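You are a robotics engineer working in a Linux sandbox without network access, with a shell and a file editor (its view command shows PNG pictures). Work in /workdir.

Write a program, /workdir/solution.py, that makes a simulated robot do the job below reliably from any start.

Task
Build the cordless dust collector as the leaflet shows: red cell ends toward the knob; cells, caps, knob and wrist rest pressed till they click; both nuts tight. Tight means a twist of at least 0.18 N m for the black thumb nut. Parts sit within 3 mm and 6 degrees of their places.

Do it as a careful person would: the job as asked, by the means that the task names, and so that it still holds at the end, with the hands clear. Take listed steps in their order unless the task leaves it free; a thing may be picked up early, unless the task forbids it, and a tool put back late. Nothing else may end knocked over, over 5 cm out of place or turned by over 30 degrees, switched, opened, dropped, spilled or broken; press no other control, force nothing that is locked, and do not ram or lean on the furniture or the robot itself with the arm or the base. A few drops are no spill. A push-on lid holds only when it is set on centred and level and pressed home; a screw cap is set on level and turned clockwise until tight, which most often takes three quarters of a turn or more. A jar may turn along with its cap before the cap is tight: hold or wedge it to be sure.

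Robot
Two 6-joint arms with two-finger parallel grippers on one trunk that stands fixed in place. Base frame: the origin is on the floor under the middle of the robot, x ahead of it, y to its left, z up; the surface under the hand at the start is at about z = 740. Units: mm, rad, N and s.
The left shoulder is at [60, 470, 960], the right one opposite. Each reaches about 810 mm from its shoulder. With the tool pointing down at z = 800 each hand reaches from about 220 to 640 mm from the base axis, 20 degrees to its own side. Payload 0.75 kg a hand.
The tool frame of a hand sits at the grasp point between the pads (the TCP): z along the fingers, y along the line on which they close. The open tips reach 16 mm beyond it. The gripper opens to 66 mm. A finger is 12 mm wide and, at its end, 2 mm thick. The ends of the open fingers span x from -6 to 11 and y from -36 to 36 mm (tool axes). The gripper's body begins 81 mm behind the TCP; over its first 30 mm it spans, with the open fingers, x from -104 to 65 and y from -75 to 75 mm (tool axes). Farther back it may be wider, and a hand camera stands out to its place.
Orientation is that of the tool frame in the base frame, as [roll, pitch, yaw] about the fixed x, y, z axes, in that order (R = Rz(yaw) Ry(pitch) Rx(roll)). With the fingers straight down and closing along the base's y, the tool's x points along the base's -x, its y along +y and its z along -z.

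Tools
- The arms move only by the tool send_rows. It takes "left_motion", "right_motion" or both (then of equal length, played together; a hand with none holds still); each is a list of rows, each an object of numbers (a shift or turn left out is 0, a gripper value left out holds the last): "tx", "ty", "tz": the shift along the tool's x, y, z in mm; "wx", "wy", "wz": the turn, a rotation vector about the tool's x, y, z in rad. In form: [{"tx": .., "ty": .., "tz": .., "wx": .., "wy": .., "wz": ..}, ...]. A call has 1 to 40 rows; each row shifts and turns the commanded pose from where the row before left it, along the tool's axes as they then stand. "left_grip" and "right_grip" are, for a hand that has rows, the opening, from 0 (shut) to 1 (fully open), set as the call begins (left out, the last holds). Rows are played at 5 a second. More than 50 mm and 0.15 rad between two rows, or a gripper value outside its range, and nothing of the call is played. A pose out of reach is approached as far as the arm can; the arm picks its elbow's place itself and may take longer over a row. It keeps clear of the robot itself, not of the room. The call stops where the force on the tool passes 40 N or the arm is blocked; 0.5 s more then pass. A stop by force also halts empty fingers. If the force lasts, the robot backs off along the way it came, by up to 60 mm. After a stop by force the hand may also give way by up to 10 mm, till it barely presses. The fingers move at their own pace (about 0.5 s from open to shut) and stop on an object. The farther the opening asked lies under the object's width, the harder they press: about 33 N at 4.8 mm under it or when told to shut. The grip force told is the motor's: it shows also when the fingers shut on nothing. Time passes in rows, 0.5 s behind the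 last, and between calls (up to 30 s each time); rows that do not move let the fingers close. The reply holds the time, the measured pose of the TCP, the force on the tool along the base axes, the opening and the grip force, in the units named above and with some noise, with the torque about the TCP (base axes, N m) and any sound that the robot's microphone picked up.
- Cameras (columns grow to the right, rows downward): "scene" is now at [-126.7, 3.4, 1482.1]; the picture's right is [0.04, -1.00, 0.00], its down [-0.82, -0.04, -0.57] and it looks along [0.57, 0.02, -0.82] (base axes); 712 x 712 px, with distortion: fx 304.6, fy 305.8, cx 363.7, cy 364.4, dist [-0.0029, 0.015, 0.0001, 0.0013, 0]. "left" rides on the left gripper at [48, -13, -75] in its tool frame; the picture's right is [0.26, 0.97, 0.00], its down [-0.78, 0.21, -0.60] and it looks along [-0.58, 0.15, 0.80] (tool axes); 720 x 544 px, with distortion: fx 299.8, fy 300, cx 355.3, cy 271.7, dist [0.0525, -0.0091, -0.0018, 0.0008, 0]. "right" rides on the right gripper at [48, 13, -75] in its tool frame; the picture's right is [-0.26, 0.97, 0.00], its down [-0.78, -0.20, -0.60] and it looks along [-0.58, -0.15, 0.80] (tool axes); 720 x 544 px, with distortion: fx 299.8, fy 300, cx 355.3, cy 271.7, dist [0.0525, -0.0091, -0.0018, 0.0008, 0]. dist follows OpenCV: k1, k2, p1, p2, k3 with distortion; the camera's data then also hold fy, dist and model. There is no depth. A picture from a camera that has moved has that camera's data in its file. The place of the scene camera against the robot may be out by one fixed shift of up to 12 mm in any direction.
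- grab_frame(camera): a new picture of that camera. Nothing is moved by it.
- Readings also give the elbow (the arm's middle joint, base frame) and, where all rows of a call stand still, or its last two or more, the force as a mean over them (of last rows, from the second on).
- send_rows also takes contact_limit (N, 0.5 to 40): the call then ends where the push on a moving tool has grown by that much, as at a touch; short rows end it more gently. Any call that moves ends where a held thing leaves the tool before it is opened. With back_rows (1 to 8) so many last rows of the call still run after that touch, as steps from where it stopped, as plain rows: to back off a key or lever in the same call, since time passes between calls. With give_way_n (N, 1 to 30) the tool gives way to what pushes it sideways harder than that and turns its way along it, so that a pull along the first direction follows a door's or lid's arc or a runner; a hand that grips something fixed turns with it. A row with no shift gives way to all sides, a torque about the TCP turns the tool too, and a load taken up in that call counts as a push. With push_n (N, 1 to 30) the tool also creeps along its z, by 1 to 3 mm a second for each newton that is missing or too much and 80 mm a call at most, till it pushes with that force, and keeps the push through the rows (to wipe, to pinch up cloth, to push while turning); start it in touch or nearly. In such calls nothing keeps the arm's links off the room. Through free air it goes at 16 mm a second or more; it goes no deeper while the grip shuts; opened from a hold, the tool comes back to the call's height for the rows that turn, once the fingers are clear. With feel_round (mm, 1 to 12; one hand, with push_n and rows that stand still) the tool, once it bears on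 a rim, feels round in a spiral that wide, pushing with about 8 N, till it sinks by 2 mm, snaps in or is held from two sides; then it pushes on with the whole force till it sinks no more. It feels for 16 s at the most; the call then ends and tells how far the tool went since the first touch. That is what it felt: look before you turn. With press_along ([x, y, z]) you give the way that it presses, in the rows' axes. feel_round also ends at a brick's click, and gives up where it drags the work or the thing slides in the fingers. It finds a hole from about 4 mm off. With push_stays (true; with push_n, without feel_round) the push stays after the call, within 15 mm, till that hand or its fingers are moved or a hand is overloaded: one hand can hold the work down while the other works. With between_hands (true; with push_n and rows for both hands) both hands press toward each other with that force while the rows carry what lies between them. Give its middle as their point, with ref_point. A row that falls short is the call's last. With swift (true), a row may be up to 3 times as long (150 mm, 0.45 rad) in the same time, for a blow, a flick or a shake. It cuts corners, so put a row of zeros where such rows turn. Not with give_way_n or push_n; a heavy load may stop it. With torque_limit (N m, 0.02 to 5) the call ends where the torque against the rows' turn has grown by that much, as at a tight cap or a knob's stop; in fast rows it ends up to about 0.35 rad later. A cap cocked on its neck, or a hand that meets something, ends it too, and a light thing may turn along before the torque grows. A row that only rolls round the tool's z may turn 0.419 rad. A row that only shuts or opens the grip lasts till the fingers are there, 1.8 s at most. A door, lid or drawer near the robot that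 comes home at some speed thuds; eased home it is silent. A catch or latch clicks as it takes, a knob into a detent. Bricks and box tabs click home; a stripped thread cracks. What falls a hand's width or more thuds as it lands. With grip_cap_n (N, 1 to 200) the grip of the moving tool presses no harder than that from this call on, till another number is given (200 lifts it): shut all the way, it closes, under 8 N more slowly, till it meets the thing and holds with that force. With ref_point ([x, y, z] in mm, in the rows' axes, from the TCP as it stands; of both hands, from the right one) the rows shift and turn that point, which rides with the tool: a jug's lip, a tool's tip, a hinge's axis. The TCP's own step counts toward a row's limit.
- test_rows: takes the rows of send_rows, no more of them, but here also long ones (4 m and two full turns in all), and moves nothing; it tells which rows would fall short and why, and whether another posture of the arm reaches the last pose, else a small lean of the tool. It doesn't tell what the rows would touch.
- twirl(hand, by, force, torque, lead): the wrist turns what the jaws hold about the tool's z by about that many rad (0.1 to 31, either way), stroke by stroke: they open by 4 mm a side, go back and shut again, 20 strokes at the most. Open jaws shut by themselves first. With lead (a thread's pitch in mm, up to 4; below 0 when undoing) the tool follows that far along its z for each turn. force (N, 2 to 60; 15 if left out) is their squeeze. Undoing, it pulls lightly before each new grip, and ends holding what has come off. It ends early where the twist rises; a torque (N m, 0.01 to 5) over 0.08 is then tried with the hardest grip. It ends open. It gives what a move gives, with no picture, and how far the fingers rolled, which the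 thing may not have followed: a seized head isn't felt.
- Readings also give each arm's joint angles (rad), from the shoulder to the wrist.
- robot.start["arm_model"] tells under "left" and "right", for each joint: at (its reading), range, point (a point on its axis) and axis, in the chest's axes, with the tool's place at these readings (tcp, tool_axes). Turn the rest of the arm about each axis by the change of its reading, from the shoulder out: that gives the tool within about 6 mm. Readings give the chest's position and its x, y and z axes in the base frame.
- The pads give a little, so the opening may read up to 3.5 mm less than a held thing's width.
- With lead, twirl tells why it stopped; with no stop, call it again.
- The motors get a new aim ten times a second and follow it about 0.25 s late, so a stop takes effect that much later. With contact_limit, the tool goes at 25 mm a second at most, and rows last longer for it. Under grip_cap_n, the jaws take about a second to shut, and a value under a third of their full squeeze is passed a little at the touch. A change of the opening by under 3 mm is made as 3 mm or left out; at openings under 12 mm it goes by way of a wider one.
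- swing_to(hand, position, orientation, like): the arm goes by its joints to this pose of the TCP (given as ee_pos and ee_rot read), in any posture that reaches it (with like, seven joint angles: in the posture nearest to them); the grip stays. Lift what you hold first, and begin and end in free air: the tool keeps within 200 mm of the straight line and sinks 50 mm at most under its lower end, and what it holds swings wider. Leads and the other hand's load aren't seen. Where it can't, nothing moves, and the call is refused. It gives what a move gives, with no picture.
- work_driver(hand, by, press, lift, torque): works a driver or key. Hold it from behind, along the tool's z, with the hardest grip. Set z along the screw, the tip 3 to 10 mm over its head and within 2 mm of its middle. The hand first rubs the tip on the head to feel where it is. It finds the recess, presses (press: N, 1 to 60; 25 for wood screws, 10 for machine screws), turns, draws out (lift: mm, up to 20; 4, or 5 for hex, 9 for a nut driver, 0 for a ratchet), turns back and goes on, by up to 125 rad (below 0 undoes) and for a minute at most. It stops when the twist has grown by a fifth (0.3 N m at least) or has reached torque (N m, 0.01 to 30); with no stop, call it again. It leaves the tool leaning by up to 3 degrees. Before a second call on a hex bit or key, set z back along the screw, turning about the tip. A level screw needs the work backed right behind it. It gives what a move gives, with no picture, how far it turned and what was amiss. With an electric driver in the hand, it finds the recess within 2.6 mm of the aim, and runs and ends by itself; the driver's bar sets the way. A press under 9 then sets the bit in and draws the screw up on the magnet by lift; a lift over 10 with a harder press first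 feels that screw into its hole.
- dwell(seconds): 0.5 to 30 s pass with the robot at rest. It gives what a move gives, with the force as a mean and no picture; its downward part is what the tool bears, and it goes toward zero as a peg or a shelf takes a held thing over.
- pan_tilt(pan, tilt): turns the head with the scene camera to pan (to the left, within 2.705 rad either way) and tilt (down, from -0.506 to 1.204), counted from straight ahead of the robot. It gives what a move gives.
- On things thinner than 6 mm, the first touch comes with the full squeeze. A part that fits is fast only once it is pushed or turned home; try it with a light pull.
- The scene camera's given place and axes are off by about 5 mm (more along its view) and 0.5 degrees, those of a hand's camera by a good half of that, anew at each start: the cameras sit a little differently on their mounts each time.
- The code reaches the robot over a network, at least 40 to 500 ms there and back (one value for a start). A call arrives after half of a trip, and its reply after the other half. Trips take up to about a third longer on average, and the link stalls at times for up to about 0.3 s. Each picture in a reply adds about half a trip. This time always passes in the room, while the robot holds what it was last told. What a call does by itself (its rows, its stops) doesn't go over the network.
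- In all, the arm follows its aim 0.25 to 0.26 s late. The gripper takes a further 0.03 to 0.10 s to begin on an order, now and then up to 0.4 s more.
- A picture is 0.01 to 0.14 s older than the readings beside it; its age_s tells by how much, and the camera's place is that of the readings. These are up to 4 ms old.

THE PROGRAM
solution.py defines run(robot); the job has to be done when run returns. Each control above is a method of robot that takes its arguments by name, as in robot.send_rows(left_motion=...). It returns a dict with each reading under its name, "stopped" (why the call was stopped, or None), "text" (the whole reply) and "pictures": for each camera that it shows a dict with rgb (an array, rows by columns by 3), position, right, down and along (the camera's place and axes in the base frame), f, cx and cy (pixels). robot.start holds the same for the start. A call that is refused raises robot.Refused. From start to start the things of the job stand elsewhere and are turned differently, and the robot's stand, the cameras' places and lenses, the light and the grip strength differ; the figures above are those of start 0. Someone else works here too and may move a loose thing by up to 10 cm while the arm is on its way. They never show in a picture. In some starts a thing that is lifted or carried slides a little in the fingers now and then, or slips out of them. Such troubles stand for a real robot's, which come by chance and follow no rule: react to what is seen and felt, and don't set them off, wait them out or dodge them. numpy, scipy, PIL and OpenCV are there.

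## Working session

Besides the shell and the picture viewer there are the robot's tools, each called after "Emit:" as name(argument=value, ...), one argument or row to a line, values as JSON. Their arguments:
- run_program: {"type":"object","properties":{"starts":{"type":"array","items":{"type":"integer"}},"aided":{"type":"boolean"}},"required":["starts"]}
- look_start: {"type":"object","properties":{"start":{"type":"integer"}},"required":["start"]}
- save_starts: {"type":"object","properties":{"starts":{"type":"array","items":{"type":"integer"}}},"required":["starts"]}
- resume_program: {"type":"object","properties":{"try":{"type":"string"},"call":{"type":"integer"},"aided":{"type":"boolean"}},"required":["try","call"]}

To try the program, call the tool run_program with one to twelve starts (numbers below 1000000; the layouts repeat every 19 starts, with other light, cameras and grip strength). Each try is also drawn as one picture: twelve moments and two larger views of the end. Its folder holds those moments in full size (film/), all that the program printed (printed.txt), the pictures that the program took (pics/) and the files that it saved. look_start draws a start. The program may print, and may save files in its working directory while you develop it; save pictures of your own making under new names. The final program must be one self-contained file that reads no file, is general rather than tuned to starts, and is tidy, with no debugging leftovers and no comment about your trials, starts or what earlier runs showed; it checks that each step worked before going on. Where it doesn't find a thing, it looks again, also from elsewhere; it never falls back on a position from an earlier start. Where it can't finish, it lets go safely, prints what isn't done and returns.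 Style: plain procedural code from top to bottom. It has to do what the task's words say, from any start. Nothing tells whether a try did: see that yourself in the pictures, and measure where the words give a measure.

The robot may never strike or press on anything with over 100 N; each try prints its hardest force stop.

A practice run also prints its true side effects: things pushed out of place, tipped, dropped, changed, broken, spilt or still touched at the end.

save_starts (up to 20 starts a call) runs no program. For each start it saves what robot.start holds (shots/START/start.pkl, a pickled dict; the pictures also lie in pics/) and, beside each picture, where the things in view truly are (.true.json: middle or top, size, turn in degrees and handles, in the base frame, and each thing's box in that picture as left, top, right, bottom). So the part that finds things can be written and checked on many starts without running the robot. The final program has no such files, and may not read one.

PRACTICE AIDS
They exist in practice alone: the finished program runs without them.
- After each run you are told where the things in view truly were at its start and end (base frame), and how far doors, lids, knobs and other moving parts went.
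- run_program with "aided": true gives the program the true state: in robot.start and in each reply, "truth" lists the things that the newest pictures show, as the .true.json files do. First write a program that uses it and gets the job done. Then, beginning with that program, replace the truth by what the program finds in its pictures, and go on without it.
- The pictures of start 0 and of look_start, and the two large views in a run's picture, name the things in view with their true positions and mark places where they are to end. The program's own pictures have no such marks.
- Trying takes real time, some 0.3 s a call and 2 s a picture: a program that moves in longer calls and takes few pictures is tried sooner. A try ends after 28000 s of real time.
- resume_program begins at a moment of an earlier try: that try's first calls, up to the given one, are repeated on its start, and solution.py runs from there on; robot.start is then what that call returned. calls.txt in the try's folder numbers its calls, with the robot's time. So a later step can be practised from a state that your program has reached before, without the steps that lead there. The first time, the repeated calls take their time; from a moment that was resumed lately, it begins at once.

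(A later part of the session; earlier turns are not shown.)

View /workdir/v.png

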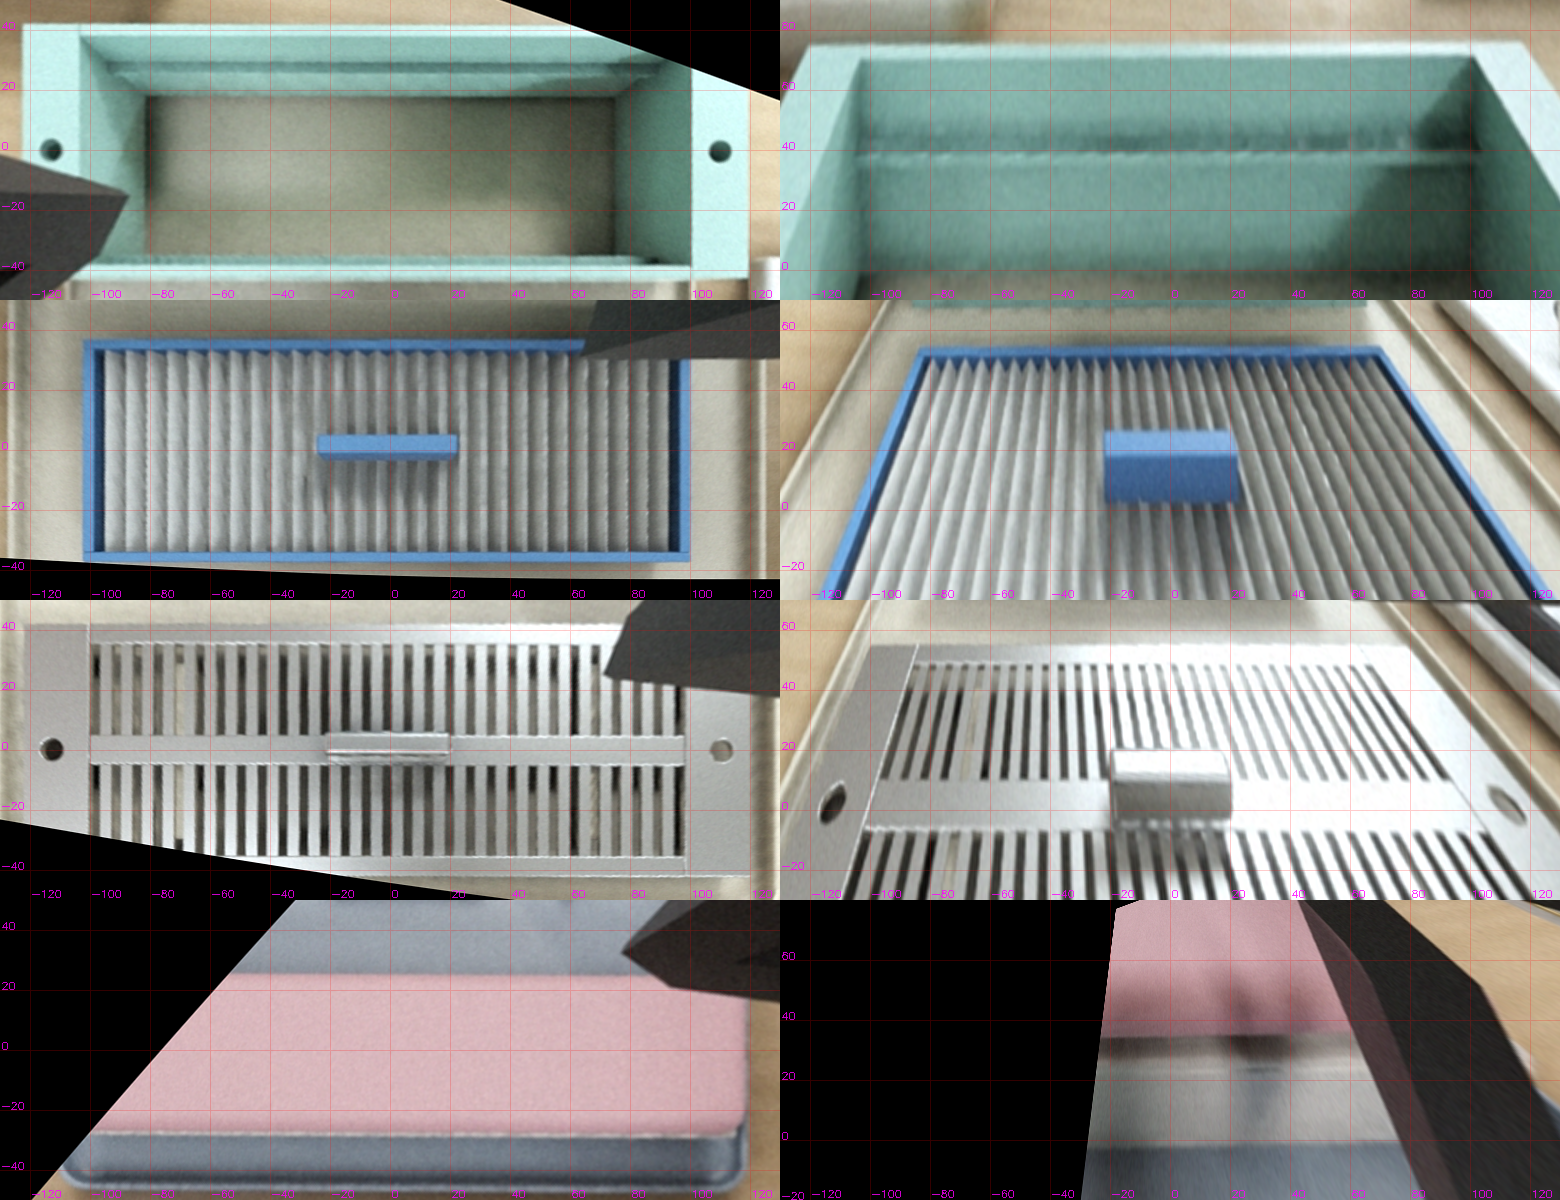

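```bash
cd /workdir && ls -la . src dev && wc -l src/*.py && cat src/a_geometry.py src/b_arm.py
```

```text
.:
total 9944
drwxr-xr-x  8 agent agent    4096 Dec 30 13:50 .
drwxr-xr-x 22 root  root     4096 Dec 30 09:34 ..
drwxr-xr-x  2 agent agent    4096 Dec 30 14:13 dev
drwxr-xr-x  2 agent agent    4096 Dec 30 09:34 pics
drwxr-xr-x 11 agent agent    4096 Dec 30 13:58 runs
drwxr-xr-x 21 agent agent    4096 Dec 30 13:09 shots
-rw-r--r--  1 agent agent   40875 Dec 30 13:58 solution.py
drwxr-xr-x  2 agent agent    4096 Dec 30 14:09 src
drwxr-xr-x  3 agent agent    4096 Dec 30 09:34 start0
-rw-r--r--  1 agent agent 2608696 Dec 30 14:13 v.png
-rw-r--r--  1 agent agent 4134646 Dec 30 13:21 v2.png
-rw-r--r--  1 agent agent 3362090 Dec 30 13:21 v3.png

dev:
total 61388
drwxr-xr-x 2 agent agent     4096 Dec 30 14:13 .
drwxr-xr-x 8 agent agent     4096 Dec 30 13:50 ..
-rw-r--r-- 1 agent agent     2714 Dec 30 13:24 Ts0.pkl
-rw-r--r-- 1 agent agent     3495 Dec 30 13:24 Ts1.pkl
-rw-r--r-- 1 agent agent     3563 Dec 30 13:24 Ts2.pkl
-rw-r--r-- 1 agent agent 62699550 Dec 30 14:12 V19.pkl
-rw-r--r-- 1 agent agent     4083 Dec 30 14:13 adj.py
-rw-r--r-- 1 agent agent     1588 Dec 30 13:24 ba.py
-rw-r--r-- 1 agent agent     1779 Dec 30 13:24 ba0.py
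-rw-r--r-- 1 agent agent      524 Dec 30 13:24 ba1.py
-rw-r--r-- 1 agent agent      945 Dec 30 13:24 ba2.py
-rw-r--r-- 1 agent agent      257 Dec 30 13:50 build.py
-rw-r--r-- 1 agent agent     1594 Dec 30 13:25 cal0.py
-rw-r--r-- 1 agent agent     3468 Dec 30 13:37 fing.py
-rw-r--r-- 1 agent agent     1254 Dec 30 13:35 id0.py
-rw-r--r-- 1 agent agent     1263 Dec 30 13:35 id1.py
-rw-r--r-- 1 agent agent      869 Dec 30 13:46 id2.py
-rw-r--r-- 1 agent agent      907 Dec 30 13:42 lay.py
-rw-r--r-- 1 agent agent      521 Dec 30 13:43 lay2.py
-rw-r--r-- 1 agent agent     3286 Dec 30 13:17 lib0.py
-rw-r--r-- 1 agent agent     1281 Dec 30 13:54 log.py
-rw-r--r-- 1 agent agent      865 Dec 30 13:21 mont.py
-rw-r--r-- 1 agent agent     1301 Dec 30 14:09 off.py
-rw-r--r-- 1 agent agent     1402 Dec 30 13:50 t1.py
-rw-r--r-- 1 agent agent     1637 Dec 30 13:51 t2.py
-rw-r--r-- 1 agent agent      968 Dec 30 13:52 t3.py
-rw-r--r-- 1 agent agent     1851 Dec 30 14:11 t4.py
-rw-r--r-- 1 agent agent      561 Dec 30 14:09 t5.py
-rw-r--r-- 1 agent agent      598 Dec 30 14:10 t6.py
-rw-r--r-- 1 agent agent     1576 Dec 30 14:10 t7.py
-rw-r--r-- 1 agent agent     2376 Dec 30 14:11 t7b.py
-rw-r--r-- 1 agent agent     1351 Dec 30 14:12 t8.py
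-rw-r--r-- 1 agent agent     1868 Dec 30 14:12 t9.py
-rw-r--r-- 1 agent agent     1034 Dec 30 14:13 t9b.py
-rw-r--r-- 1 agent agent     6366 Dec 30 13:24 trk0.py
-rw-r--r-- 1 agent agent     2151 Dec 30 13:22 vis0.py
-rw-r--r-- 1 agent agent     2387 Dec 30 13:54 x1.py
-rw-r--r-- 1 agent agent     1507 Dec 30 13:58 x2.py

src:
total 56
drwxr-xr-x 2 agent agent  4096 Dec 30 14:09 .
drwxr-xr-x 8 agent agent  4096 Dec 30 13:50 ..
-rw-r--r-- 1 agent agent  1989 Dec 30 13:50 a_geometry.py
-rw-r--r-- 1 agent agent  6481 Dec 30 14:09 b_arm.py
-rw-r--r-- 1 agent agent  3505 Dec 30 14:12 c_shapes.py
-rw-r--r-- 1 agent agent 13435 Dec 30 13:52 d_vision.py
-rw-r--r-- 1 agent agent  6391 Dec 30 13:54 e_find.py
-rw-r--r-- 1 agent agent  6280 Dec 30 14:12 f_moves.py
   80 src/a_geometry.py
  164 src/b_arm.py
   71 src/c_shapes.py
  241 src/d_vision.py
  109 src/e_find.py
  144 src/f_moves.py
  809 total
"""Build the cordless dust collector with two soft arms and their cameras.

The scene camera finds the parts roughly. Shape models fitted to the hand cameras' pictures place them exactly, on the
table and in the fingers, and pictures of the base calibrate the arms. Poses are 4 x 4 matrices in mm and rad.
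"""
import cv2
import numpy as np
from scipy.optimize import least_squares
from scipy.spatial import ConvexHull
from scipy.spatial.transform import Rotation

HANDS = ('left', 'right')
TABLE = 740.0
PI = np.pi


class Trouble(Exception):
    """A step that could not be done."""


# ---------------------------------------------------------------- poses

def at(x=0.0, y=0.0, z=0.0):
    return np.array([[1, 0, 0, x], [0, 1, 0, y], [0, 0, 1, z], [0, 0, 0, 1.0]])


def rx(angle):
    c, s = np.cos(angle), np.sin(angle)
    return np.array([[1, 0, 0, 0], [0, c, -s, 0], [0, s, c, 0], [0, 0, 0, 1.0]])


def ry(angle):
    c, s = np.cos(angle), np.sin(angle)
    return np.array([[c, 0, s, 0], [0, 1, 0, 0], [-s, 0, c, 0], [0, 0, 0, 1.0]])


def rz(angle):
    c, s = np.cos(angle), np.sin(angle)
    return np.array([[c, -s, 0, 0], [s, c, 0, 0], [0, 0, 1, 0], [0, 0, 0, 1.0]])


def pose_of(vector):
    """Pose from a shift and a rotation vector."""
    pose = at(*vector[:3])
    pose[:3, :3] = cv2.Rodrigues(np.array(vector[3:], float))[0]
    return pose


def vector_of(pose):
    return np.r_[pose[:3, 3], Rotation.from_matrix(pose[:3, :3]).as_rotvec()]


def inv(pose):
    back = np.eye(4)
    back[:3, :3] = pose[:3, :3].T
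    back[:3, 3] = -pose[:3, :3].T @ pose[:3, 3]
    return back


def apply(pose, points):
    return np.asarray(points, float) @ pose[:3, :3].T + pose[:3, 3]


def yaw_of(pose):
    return np.arctan2(pose[1, 0], pose[0, 0])


def wrap(angle):
    return (angle + PI) % (2 * PI) - PI


def norm(vectors):
    return np.linalg.norm(vectors, axis=-1)


def apart(a, b):
    """Level distance between two poses."""
    return norm(a[:2, 3] - b[:2, 3])


# ---------------------------------------------------------------- arms

SHOULDER = {'left': np.array([60, 470, 960.0]), 'right': np.array([60, -470, 960.0])}
SIDE = {'left': -1, 'right': 1}
UPPER_ARM, FOREARM, WRIST = (59.55, 0, 300.0), 300.0, 199.8
LOWEST = np.array([-2.9, -1.7, 0.30, -2.0, 0.22, -2.97])
HIGHEST = np.array([2.9, 1.18, 2.9, 2.0, 2.12, 2.97])
STIFFNESS = np.array([43, 265, 227, 10, 37, 10.4])
FULL_OPENING = 66.0

arms = {}


def joint_frames(hand, q):
    s = SIDE[hand]
    frames = [at(*SHOULDER[hand])]
    for link in (rz(s * q[0]), ry(q[1]) @ at(*UPPER_ARM), ry(q[2]) @ at(z=FOREARM), rz(s * q[3]), ry(q[4]),
                 rz(s * q[5]) @ at(z=WRIST)):
        frames.append(frames[-1] @ link)
    return frames


def forward(hand, q):
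    return joint_frames(hand, q)[-1]


def joints_for(hand, pose):
    """Joint angles with the elbow up and the wrist bent down, or None out of reach."""
    x, y, z = pose[:3, 3] - WRIST * pose[:3, 2] - SHOULDER[hand]
    upper, crank = np.hypot(UPPER_ARM[0], UPPER_ARM[2]), np.arctan2(UPPER_ARM[0], UPPER_ARM[2])
    cosine = (x * x + y * y + z * z - upper ** 2 - FOREARM ** 2) / (2 * upper * FOREARM)
    if abs(cosine) > 1:
        return None
    waist, bend = np.arctan2(y, x), np.arccos(cosine)
    lift = np.arctan2(np.hypot(x, y), z) - np.arctan2(FOREARM * np.sin(bend), upper + FOREARM * cosine)
    m = (rz(waist) @ ry(lift + bend)).T[:3, :3] @ pose[:3, :3]
    s = SIDE[hand]
    return np.array([s * waist, lift - crank, bend + crank, s * np.arctan2(m[1, 2], m[0, 2]),
                     np.arccos(np.clip(m[2, 2], -1, 1)), s * np.arctan2(m[2, 1], -m[2, 0])])


def jacobian(hand, q):
    """Motion of the TCP (m, rad) per joint."""
    frames, s = joint_frames(hand, q), SIDE[hand]
    axes = np.array([s * f[:3, 2] if j in (0, 3, 5) else f[:3, 1] for j, f in enumerate(frames[:6])])
    levers = (frames[6][:3, 3] - np.array([f[:3, 3] for f in frames[:6]])) / 1000
    return np.c_[np.cross(axes, levers), axes].T


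def readings_for(hand, pose):
    """What the joints read when the tool truly has this pose, or None if the arm cannot take it."""
    q = joints_for(hand, pose)
    if q is None:
        return None
    q = q - arms[hand]['offset']
    return q if np.all((q > LOWEST) & (q < HIGHEST)) else None


def tool(hand):
    """Where the tool truly is."""
    return forward(hand, arms[hand]['q'] + arms[hand]['offset'])


def note(reply):
    for hand, arm in arms.items():
        pose = at(*reply[hand + '_ee_pos'])
        pose[:3, :3] = Rotation.from_euler('xyz', reply[hand + '_ee_rot']).as_matrix()
        q = joints_for(hand, pose)
        arm['q'] = np.delete(reply[hand + '_joint angles'], 2) if q is None else q
        arm['opening'] = reply[hand + '_opening']
        arm['force'] = np.array(reply[hand + '_wrist_force'])
    return reply


def sag(q):
    return np.array([0, 6.0 + 20 * np.sin(q[1] + 0.2), 11, 0, 1, 0]) / 1000


def friction(q):
    """How far each joint's aim has to lead before the joint moves."""
    return np.array([3.0, 7.4 + 8.5 * np.sin(q[1] + 0.2), 7.5, 4.0, 3.8, 6.5]) / 1000


def swing(robot, hand, q):
    """Go through free air by the joints; afterwards the commanded pose is known exactly."""
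    arm = arms[hand]
    aim = forward(hand, q - sag(q))
    note(robot.swing_to(hand=hand, position=aim[:3, 3].tolist(), like=np.insert(q, 2, 0).tolist(),
                        orientation=Rotation.from_matrix(aim[:3, :3]).as_euler('xyz').tolist()))
    arm.update(aim=aim, trim=np.zeros(6), synced=True)


def play(robot, hand, aims, opening=None, **options):
    """Send commanded poses as rows; returns the last reply."""
    arm = arms[hand]
    rows, last = [], arm['aim']
    for aim in aims:
        step = vector_of(inv(last) @ aim)
        count = int(max(norm(step[:3]) / 48, norm(step[3:]) / 0.145)) + 1
        start = last
        for i in range(1, count + 1):
            pose = start @ pose_of(step * i / count)
            rows.append(dict(zip(('tx', 'ty', 'tz', 'wx', 'wy', 'wz'), vector_of(inv(last) @ pose).tolist())))
            last = pose
    if opening is not None:
        options[hand + '_grip'] = float(np.clip(opening / FULL_OPENING, 0, 1))
    heard = ''
    for i in range(0, len(rows), 40):
        reply = note(robot.send_rows(**{hand + '_motion': rows[i:i + 40]}, **options))
        heard += reply['text']
        arm['aim'] = last
        if reply['stopped']:
            arm.update(aim=forward(hand, arm['q']), synced=False)
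            break
    return dict(reply, text=heard)


def follow(robot, hand, path, opening=None, free=True, **options):
    """Lead the joints along a path, ahead of their sag and friction. In free air, learn from where they stop."""
    arm = arms[hand]
    start, aims = arm['q'], []
    for before, q in zip([start] + path, path):
        way = np.clip((q - before) / 0.001, -1, 1)
        aims.append(forward(hand, q - sag(q) + friction(q) * way + arm['trim']))
    reply = play(robot, hand, aims, opening, **options)
    if free and not reply['stopped']:
        short = path[-1] - arm['q']
        moved = abs(arm['q'] - start) > 0.0008
        driven = abs(way) > 0.99
        arm['trim'] = np.clip(arm['trim'] + np.where(moved, 0.6 * short, 0.0015 * way) * driven, -0.03, 0.03)
    return reply


def line(hand, goal, step):
    """Joint readings along the straight way to a pose."""
    start = tool(hand)
    change = vector_of(inv(start) @ goal)
    count = int(max(norm(change[:3]) / step, norm(change[3:]) / 0.1)) + 1
    path = [joints_for(hand, start @ pose_of(change * i / count)) for i in range(1, count + 1)]
    if any(q is None for q in path):
        raise Trouble('a pose is out of reach')
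    path = np.unwrap([arms[hand]['q']] + [q - arms[hand]['offset'] for q in path], axis=0)
    return list(path[1:])


def glide(robot, hand, goal, step=25.0, **options):
    return follow(robot, hand, line(hand, goal, step), **options)


def settle(robot, hand, goal, within, tries=5):
    """Correct until the TCP is that near its goal sideways; height counts less."""
    for _ in range(tries):
        if norm((goal[:3, 3] - tool(hand)[:3, 3]) * [1, 1, 0.35]) < within:
            break
        glide(robot, hand, goal)


def fingers(robot, hand, opening, **options):
    """Move the fingers with the arm at rest."""
    arm = arms[hand]
    rest = forward(hand, arm['q'] - sag(arm['q']) + arm['trim'])
    return play(robot, hand, [rest] * 3, opening, **options)
```

```bash
cd /workdir && cat src/c_shapes.py src/d_vision.py
```

```text
# ---------------------------------------------------------------- shapes, as sets of convex solids

def solid(points, colour, traced=True):
    """A convex solid; its outline is looked for in pictures if it is traced."""
    points = np.array(points, float)
    hull = ConvexHull(points)
    planes = hull.equations
    face, corner = np.nonzero(hull.neighbors > np.arange(len(planes))[:, None])
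    sides = np.stack([planes[face], planes[hull.neighbors[face, corner]]], 1)
    ends = points[np.c_[hull.simplices[face, (corner + 1) % 3], hull.simplices[face, (corner + 2) % 3]]]
    bent = (sides[:, 0, :3] * sides[:, 1, :3]).sum(1) < 0.9999
    centre = (points.min(0) + points.max(0)) / 2
    return dict(planes=np.unique(planes.round(5), axis=0), ends=ends[bent], sides=sides[bent], colour=colour,
                traced=traced, points=points[hull.vertices], centre=centre, radius=norm(points - centre).max())


def block(x, y, levels, colour, traced=True):
    """A solid round (x, y) with rectangular sections, given as (half length, half width, height)."""
    return solid([(x + a * i, y + b * j, z) for a, b, z in levels for i in (-1, 1) for j in (-1, 1)], colour, traced)


def box(x, y, half_x, half_y, low, high, colour, traced=True):
    return block(x, y, [(half_x, half_y, low), (half_x, half_y, high)], colour, traced)


def rings(x, y, levels, count=32):
    return [(x + r * np.cos(a), y + r * np.sin(a), z) for r, z in levels for a in np.arange(count) * 2 * PI / count]


def drum(x, y, radius, low, high, colour, traced=True):
    return solid(rings(x, y, [(radius, low), (radius, high)], 48 if radius > 20 else 32), colour, traced)


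MOTOR_ROW, CELL_ROW, MIDDLE = 40.0, -54.0, -18.0
SHAFTS = [(MIDDLE + 68 * k, MOTOR_ROW) for k in (-1, 0, 1)]
STUDS = [(MIDDLE + 112.5 * k, MOTOR_ROW) for k in (-1, 1)]
BAYS = [(MIDDLE + 74 * k, CELL_ROW) for k in (-1, 0, 1)]
SPINDLE = (126.0, CELL_ROW)
PLATE = 20.0


def base_shape():
    """The origin is the middle of the plate's top, x points to the knob and y to the motors."""
    shape = [block(0, 0, [(145, 90, -PLATE), (145, 90, -3.4), (144, 89, -1), (141.6, 86.6, 0)], 'white'),
             drum(*SPINDLE, 3, 0, 10, 'steel', False)]
    for x, y in SHAFTS:
        shape += [drum(x, y, 30.7, 0, 0.2, 'dark'), drum(x, y, 15.1, 0, 0.9, 'steel'),
                  drum(x, y, 13, 0, 11.5, 'grey', False), drum(x, y, 3, 0, 36, 'grey', False)]
    for x, y in BAYS:
        shape += [box(x + 12, -73, 3.85, 1.05, 0, 0.1, 'red'), box(x + 12, -73, 1.05, 3.85, 0, 0.1, 'red')]
        for clip in (x - 24, x + 24):
            shape += [box(clip, y, 2.85, 12.23, 0, 3.5, 'dark')]
            shape += [box(clip, y + side, 2.85, 1.31, 0, 12.85, 'dark') for side in (-10.92, 10.92)]
    for k in (-1, 1):
        shape += [box(MIDDLE + 37 * k, CELL_ROW, 2.25, 7.65, 0, 17.6, 'dark'),
                  box(MIDDLE + 114.4 * k, CELL_ROW, 3.9, 24.13, 0, 15.8, 'dark')]
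    return shape + [drum(x, y, 2.9, 0, 86, 'steel') for x, y in STUDS]


SHAPES = {'base': base_shape()}

# A finger in the tool's axes, y counted from its pad.
FINGER_TIP = [(-1.94, 0, 17.29), (7.76, 0, 17.29), (7.76, 2.48, 17.29), (-1.94, 2.48, 17.29)]
FINGER = FINGER_TIP + [(-26.14, 6.67, -50), (17.94, 23.03, -32), (17, 5, -32), (-18, 23, -32)]
FINGER_ROOT = [(x, y, z) for x, z in ((-27, -50), (21, -32), (31, -50), (24, -68), (-27, -68)) for y in (8, 25)]


def finger_points(points, opening, side):
    return (np.array(points, float) + [0, opening / 2, 0]) * [1, side, 1]


# ---------------------------------------------------------------- pictures

# The hand cameras in the tool's axes as drawn; the fingertips in their pictures tell where they truly sit.
MOUNT = {'left': pose_of([48.1, -12.74, -74.6, -0.5434, -0.4187, 1.2638]),
         'right': pose_of([48.47, 12.92, -74.94, -0.4481, -0.5827, 1.7585])}

# Weights of red, green and blue that come out higher on a colour than on what lies around it.
TINT = {'dark': (-0.33, -0.34, -0.33), 'hole': (-0.33, -0.34, -0.33), 'white': (-1, 0, 1), 'red': (0.8, -0.8, 0),
        'orange': (0.8, 0, -0.8), 'green': (-0.9, 1.5, -0.6), 'mint': (-2, 2, 0), 'pink': (1.6, -2.4, 0.8),
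        'blue': (-1, 0, 1), 'face': (0, 0, 0), 'steel': (0, 0, 0), 'grey': (0, 0, 0)}

things = []


def project(view, points):
    """Pixels of points given in the camera's axes."""
    depth = np.maximum(points[..., 2], 1e-3)
    x, y = points[..., 0] / depth, points[..., 1] / depth
    k1, k2, p1, p2, k3 = view['dist']
    r2 = np.minimum(x * x + y * y, 3.0)
    bulge = 1 + r2 * (k1 + r2 * (k2 + r2 * k3))
    return np.stack([view['f'] * (x * bulge + 2 * p1 * x * y + p2 * (r2 + 2 * x * x)) + view['cx'],
                     view['fy'] * (y * bulge + p1 * (r2 + 2 * y * y) + 2 * p2 * x * y) + view['cy']], -1)


def pixels(view, points):
    return project(view, apply(inv(view['camera']), points))


def sample(image, spots, outside=None):
    border = dict(borderMode=cv2.BORDER_REPLICATE) if outside is None else dict(borderValue=outside)
    return cv2.remap(image, spots.astype(np.float32), None, cv2.INTER_LINEAR, **border)


def finger_mask(view, mount, opening):
    mask = np.zeros(view['rgb'].shape[:2], np.uint8)
    for side in (-1, 1):
        for piece in (FINGER, FINGER_ROOT):
            points = apply(inv(mount), finger_points(piece, opening, side))
            points = np.vstack([points + (other - points) * t for other in points for t in (0, 0.25, 0.5)])
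            spots = project(view, points[points[:, 2] > 3]).clip(-3000, 3000)
            cv2.fillConvexPoly(mask, cv2.convexHull(spots.astype(np.int32)), 1)
    return cv2.dilate(mask, np.ones((9, 9)))


def view_of(picture, hand=None):
    """A picture with its camera's true pose and a mask over the fingers."""
    view = dict(picture, hand=hand, camera=at(*picture['position']))
    u, _, vt = np.linalg.svd(np.array([picture['right'], picture['down'], picture['along']]).T)
    view['camera'][:3, :3] = u @ vt
    view['smooth'] = cv2.GaussianBlur(picture['rgb'].astype(np.float32), (0, 0), 0.6)
    view['mask'] = np.zeros(picture['rgb'].shape[:2], np.uint8)
    if hand:
        arm = arms[hand]
        read = forward(hand, arm['q'])
        crept = joints_for(hand, at(*(picture['position'] - (read @ MOUNT[hand])[:3, 3])) @ read)
        arm['q'] = arm['q'] if crept is None else crept
        view.update(q=arm['q'], camera=tool(hand) @ arm['mount'], mask=finger_mask(view, arm['mount'], arm['opening']))
    return view


def look(robot, camera):
    return view_of(robot.grab_frame(camera=camera)['pictures'][camera], camera if camera in HANDS else None)


def finger_edges(view, mount):
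    """Pixels along three sharp edges of each open finger, and the outward directions there."""
    points, along, signs = [], [], []
    for side in (1, -1):
        corners = finger_points(FINGER, FULL_OPENING, side)
        for a, b, shares, sign in ((0, 4, np.linspace(0.03, 0.9, 14), -1), (0, 1, np.linspace(0.2, 0.8, 6), 1),
                                   (2, 5, np.linspace(0.03, 0.6, 14), 1)):
            points += [corners[a] + (corners[b] - corners[a]) * t for t in shares]
            along += [(corners[b] - corners[a]) * 0.01 * sign * side] * len(shares)
    spots = project(view, apply(inv(mount), points))
    way = project(view, apply(inv(mount), np.add(points, along))) - spots
    return np.array(points), spots, np.c_[way[:, 1], -way[:, 0]] / norm(way)[:, None]


def find_mount(view, hand):
    """Where a hand's camera sits, from its picture of the open fingers; also the share of edges that agree."""
    light = view['rgb'].max(2).astype(np.float32)
    points, _, outward = finger_edges(view, MOUNT[hand])
    steps = np.arange(-9, 9.1, 0.75)
    shifts = np.array(np.meshgrid(steps, steps, steps)).reshape(3, -1).T
    spots = project(view, apply(inv(MOUNT[hand]), points - shifts[:, None]))
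    soft = cv2.GaussianBlur(light, (0, 0), 1.5)
    rise = sample(soft, spots + 4 * outward) - sample(soft, spots - 4 * outward)
    found = np.r_[shifts[rise.clip(0, 60).mean(1).argmax()], 0, 0, 0]

    def mount(v):
        return at(*v[:3]) @ MOUNT[hand] @ pose_of(np.r_[0, 0, 0, v[3:]])

    for width in (10, 6, 4, 3, 2):
        _, spots, outward = finger_edges(view, mount(found))
        steps = np.arange(-width - 1, width + 1.01, 0.25)
        profile = sample(cv2.GaussianBlur(light, (0, 0), 0.7), spots[:, None] + outward[:, None] * steps[:, None])
        rise = profile[:, 8:] - profile[:, :-8]
        edge, clear = spots + outward * steps[4:-4][rise.argmax(1), None], rise.max(1) > 30

        def errors(v):
            miss = ((finger_edges(view, mount(v))[1] - edge) * outward).sum(1) * clear
            return np.r_[miss, v[:3] / 12, v[3:] / 0.02]

        fitted = least_squares(errors, found, loss='cauchy', f_scale=width / 4, x_scale=[1, 1, 1, 0.01, 0.01, 0.01])
        found = fitted.x
    return mount(found), np.mean(clear & (abs(fitted.fun[:-6]) < 1))


def first_hit(shape, origin, rays):
    """Along each ray, the distance to the nearest solid (in ray lengths) and that solid's number."""
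    nearest, which = np.full(len(rays), np.inf), np.full(len(rays), -1)
    units = rays / norm(rays)[:, None]
    for number, piece in enumerate(shape):
        to_centre = piece['centre'] - origin
        near = np.nonzero(to_centre @ to_centre - (units @ to_centre) ** 2 < piece['radius'] ** 2)[0]
        if len(near):
            slope = rays[near] @ piece['planes'][:, :3].T + 1e-12
            cut = -(piece['planes'][:, :3] @ origin + piece['planes'][:, 3]) / slope
            enter, leave = np.where(slope < 0, cut, -np.inf).max(1), np.where(slope > 0, cut, np.inf).min(1)
            hit = (enter < leave) & (enter > 0) & (enter < nearest[near])
            nearest[near[hit]], which[near[hit]] = enter[hit], number
    return nearest, which


def colour_seen(thing, pose, origin, points):
    """The colour that the model of the scene shows toward each point, and whether it is the thing's own."""
    nearest, colour, own = np.full(len(points), np.inf), np.full(len(points), '', 'U8'), np.zeros(len(points), bool)
    for other, place in [(thing, pose)] + [(t, t['pose']) for t in things if t is not thing and t['pose'] is not None]:
        shape = SHAPES[other['kind']]
        eye = apply(inv(place), origin)
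        distance, which = first_hit(shape, eye, apply(inv(place), points) - eye)
        closer = distance < nearest
        nearest[closer], own[closer] = distance[closer], other is thing
        colour[closer] = np.array([piece['colour'] for piece in shape])[which[closer]]
    return colour, own, nearest


def outline(view, thing, pose, gap=5.0, masked=True):
    """Points on the visible outlines of a thing's colours, with their pixels and the outward directions there."""
    to_camera = inv(view['camera']) @ pose
    eye = inv(to_camera)[:3, 3]
    ends, bulge, colour = [], [], []
    for piece in SHAPES[thing['kind']]:
        if piece['traced']:
            facing = piece['sides'][..., :3] @ eye + piece['sides'][..., 3] > 0
            rim = facing[:, 0] != facing[:, 1]
            ends.append(piece['ends'][rim])
            bulge.append(piece['sides'][rim, :, :3].sum(1))
            colour += [piece['colour']] * rim.sum()
    ends, bulge, colour = np.vstack(ends), np.vstack(bulge), np.array(colour)
    along = ends[:, 1] - ends[:, 0]
    middle = ends.mean(1) - eye
    length = np.minimum(norm(np.cross(along, middle)) / norm(middle) ** 2 * view['f'] / gap, 50)
    marks = np.arange(0.5, length.sum())
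    edge = np.searchsorted(np.cumsum(length), marks)
    points = ends[edge, 1] - along[edge] * ((np.cumsum(length)[edge] - marks) / length[edge])[:, None]
    out = np.cross(points - eye, along[edge])
    out *= (np.sign((out * bulge[edge]).sum(1)) * norm(points - eye) / view['f'] / (norm(out) + 1e-9))[:, None]
    local = apply(to_camera, points)
    spots = project(view, local)
    keep = (local[:, 2] > 20) & (norm(local[:, :2]) < 1.7 * local[:, 2])
    if masked and len(spots):
        keep &= sample(view['mask'], spots[None], outside=9)[0] == 0
    points, out, spots, colour, along = points[keep], out[keep], spots[keep], colour[edge][keep], along[edge][keep]
    probes = apply(pose, np.vstack([points - 0.1 * out, points - 1.3 * out, points + 1.3 * out]))
    seen, own, reach = [np.reshape(a, (3, -1)) for a in colour_seen(thing, pose, view['camera'][:3, 3], probes)]
    keep = own[0] & (reach[0] > 0.93) & (seen[0] == colour) & (seen[1] == colour) & (seen[2] != colour)
    way = project(view, apply(to_camera, points + 0.1 * along / norm(along)[:, None])) - spots
    normal = np.c_[-way[:, 1], way[:, 0]] / (norm(way)[:, None] + 1e-12)
    normal *= np.sign((normal * (project(view, apply(to_camera, points + out)) - spots)).sum(1))[:, None]
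    tint = np.array([TINT[c] for c in colour[keep]], np.float32).reshape(-1, 3)
    return dict(points=points[keep], spots=spots[keep], normal=normal[keep], tint=tint, colour=colour[keep])


def contrast(inside, outside, tint):
    """How much more the inside has of a tint than the outside; without a tint, how much they differ at all."""
    change = inside - outside
    tinted = np.where(tint.any(-1), (change * tint).sum(-1), norm(change) * 0.6)
    return tinted / (np.maximum(inside.mean(-1), outside.mean(-1)) + 30)


def scan(view, thing, poses, blur):
    """The one among many poses at which the thing's outline agrees best with the picture."""
    poses = np.array(poses)
    edges = outline(view, thing, poses[len(poses) // 2], gap=8, masked=False)
    if len(edges['points']) < 6:
        return poses[len(poses) // 2]
    pick = slice(None, None, len(edges['points']) // 300 + 1)
    to_camera = inv(view['camera']) @ poses
    spots = project(view, edges['points'][pick] @ to_camera[:, :3, :3].transpose(0, 2, 1) + to_camera[:, None, :3, 3])
    soft, reach = cv2.GaussianBlur(view['smooth'], (0, 0), blur), edges['normal'][pick] * (1 + blur)
    agree = contrast(sample(soft, spots - reach), sample(soft, spots + reach), edges['tint'][pick]).clip(0, 0.25)
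    return poses[(agree * (sample(view['mask'], spots, outside=9) == 0)).sum(1).argmax()]


def find_edges(view, edges, width):
    """How far out along its normal each outline point's edge lies in the picture, and whether there is one."""
    steps = np.arange(-width - 1.5, width + 1.51, 0.5)
    spots = edges['spots'][:, None] + edges['normal'][:, None] * steps[:, None]
    profile = cv2.remap(view['smooth'], spots.astype(np.float32), None, cv2.INTER_CUBIC, borderMode=cv2.BORDER_REPLICATE)
    tint, steps = edges['tint'][:, None], steps[2:-2]
    change = profile[:, :-4] - profile[:, 4:]
    sharp = np.where(tint.any(-1), (change * tint).sum(-1), norm(change))
    strength = contrast(profile[:, :-4], profile[:, 4:], tint)
    peak = (sharp[:, 1:-1] >= sharp[:, :-2]) & (sharp[:, 1:-1] > sharp[:, 2:])
    peak &= sample(view['mask'], spots[:, 3:-3], outside=9) == 0
    worth = peak * strength[:, 1:-1].clip(0, 0.3) * np.exp(-0.5 * (steps[1:-1] / (1.2 * width)) ** 2)
    row, best = np.arange(len(worth)), worth.argmax(1) + 1
    before, top, after = sharp[row, best - 1], sharp[row, best], sharp[row, best + 1]
    offset = steps[best] + 0.25 * np.clip((before - after) / (before - 2 * top + after - 1e-9), -2, 2)
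    return offset, worth.max(1) > 0.045


def fit(view, thing, pose, doubt, widths=(8, 5, 3, 2)):
    """Refine a pose, doubted by so much along and about its own axes, until its outline lies on the picture's edges.

    Returns the pose, the share and the number of outline points that agree, and how firmly they fix the pose.
    """
    prior, doubt = pose, np.array(doubt, float)
    agree, firmness = np.zeros(1, bool), np.zeros((6, 6))
    for width in widths:
        edges = outline(view, thing, pose)
        if len(edges['points']) < 8:
            return dict(pose=prior, share=0.0, count=0, firmness=np.zeros((6, 6)))
        offset, clear = find_edges(view, edges, width)
        points, normal = edges['points'], edges['normal']
        target = edges['spots'] + normal * offset[:, None]
        for _ in range(4):
            to_camera = inv(view['camera']) @ pose
            nudged = [points] + [points + 0.01 * e for e in np.eye(3)] + [points + 1e-4 * np.cross(e, points) for e in np.eye(3)]
            miss = ((project(view, apply(to_camera, nudged)) - target) * normal).sum(-1)
            slopes = (miss[1:] - miss[0]).T / np.repeat([0.01, 1e-4], 3)
            weight = clear / (1 + (miss[0] / (0.25 * width)) ** 2) / (0.4 * width) ** 2
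            firmness = slopes.T @ (slopes * weight[:, None])
            pull = slopes.T @ (weight * miss[0]) + vector_of(inv(prior) @ pose) / doubt ** 2
            pose = pose @ pose_of(-np.linalg.solve(firmness + np.diag(doubt ** -2), pull))
        agree = clear & (abs(miss[0]) < 1.2)
    return dict(pose=pose, share=agree.mean(), count=agree.sum(), firmness=firmness)
```

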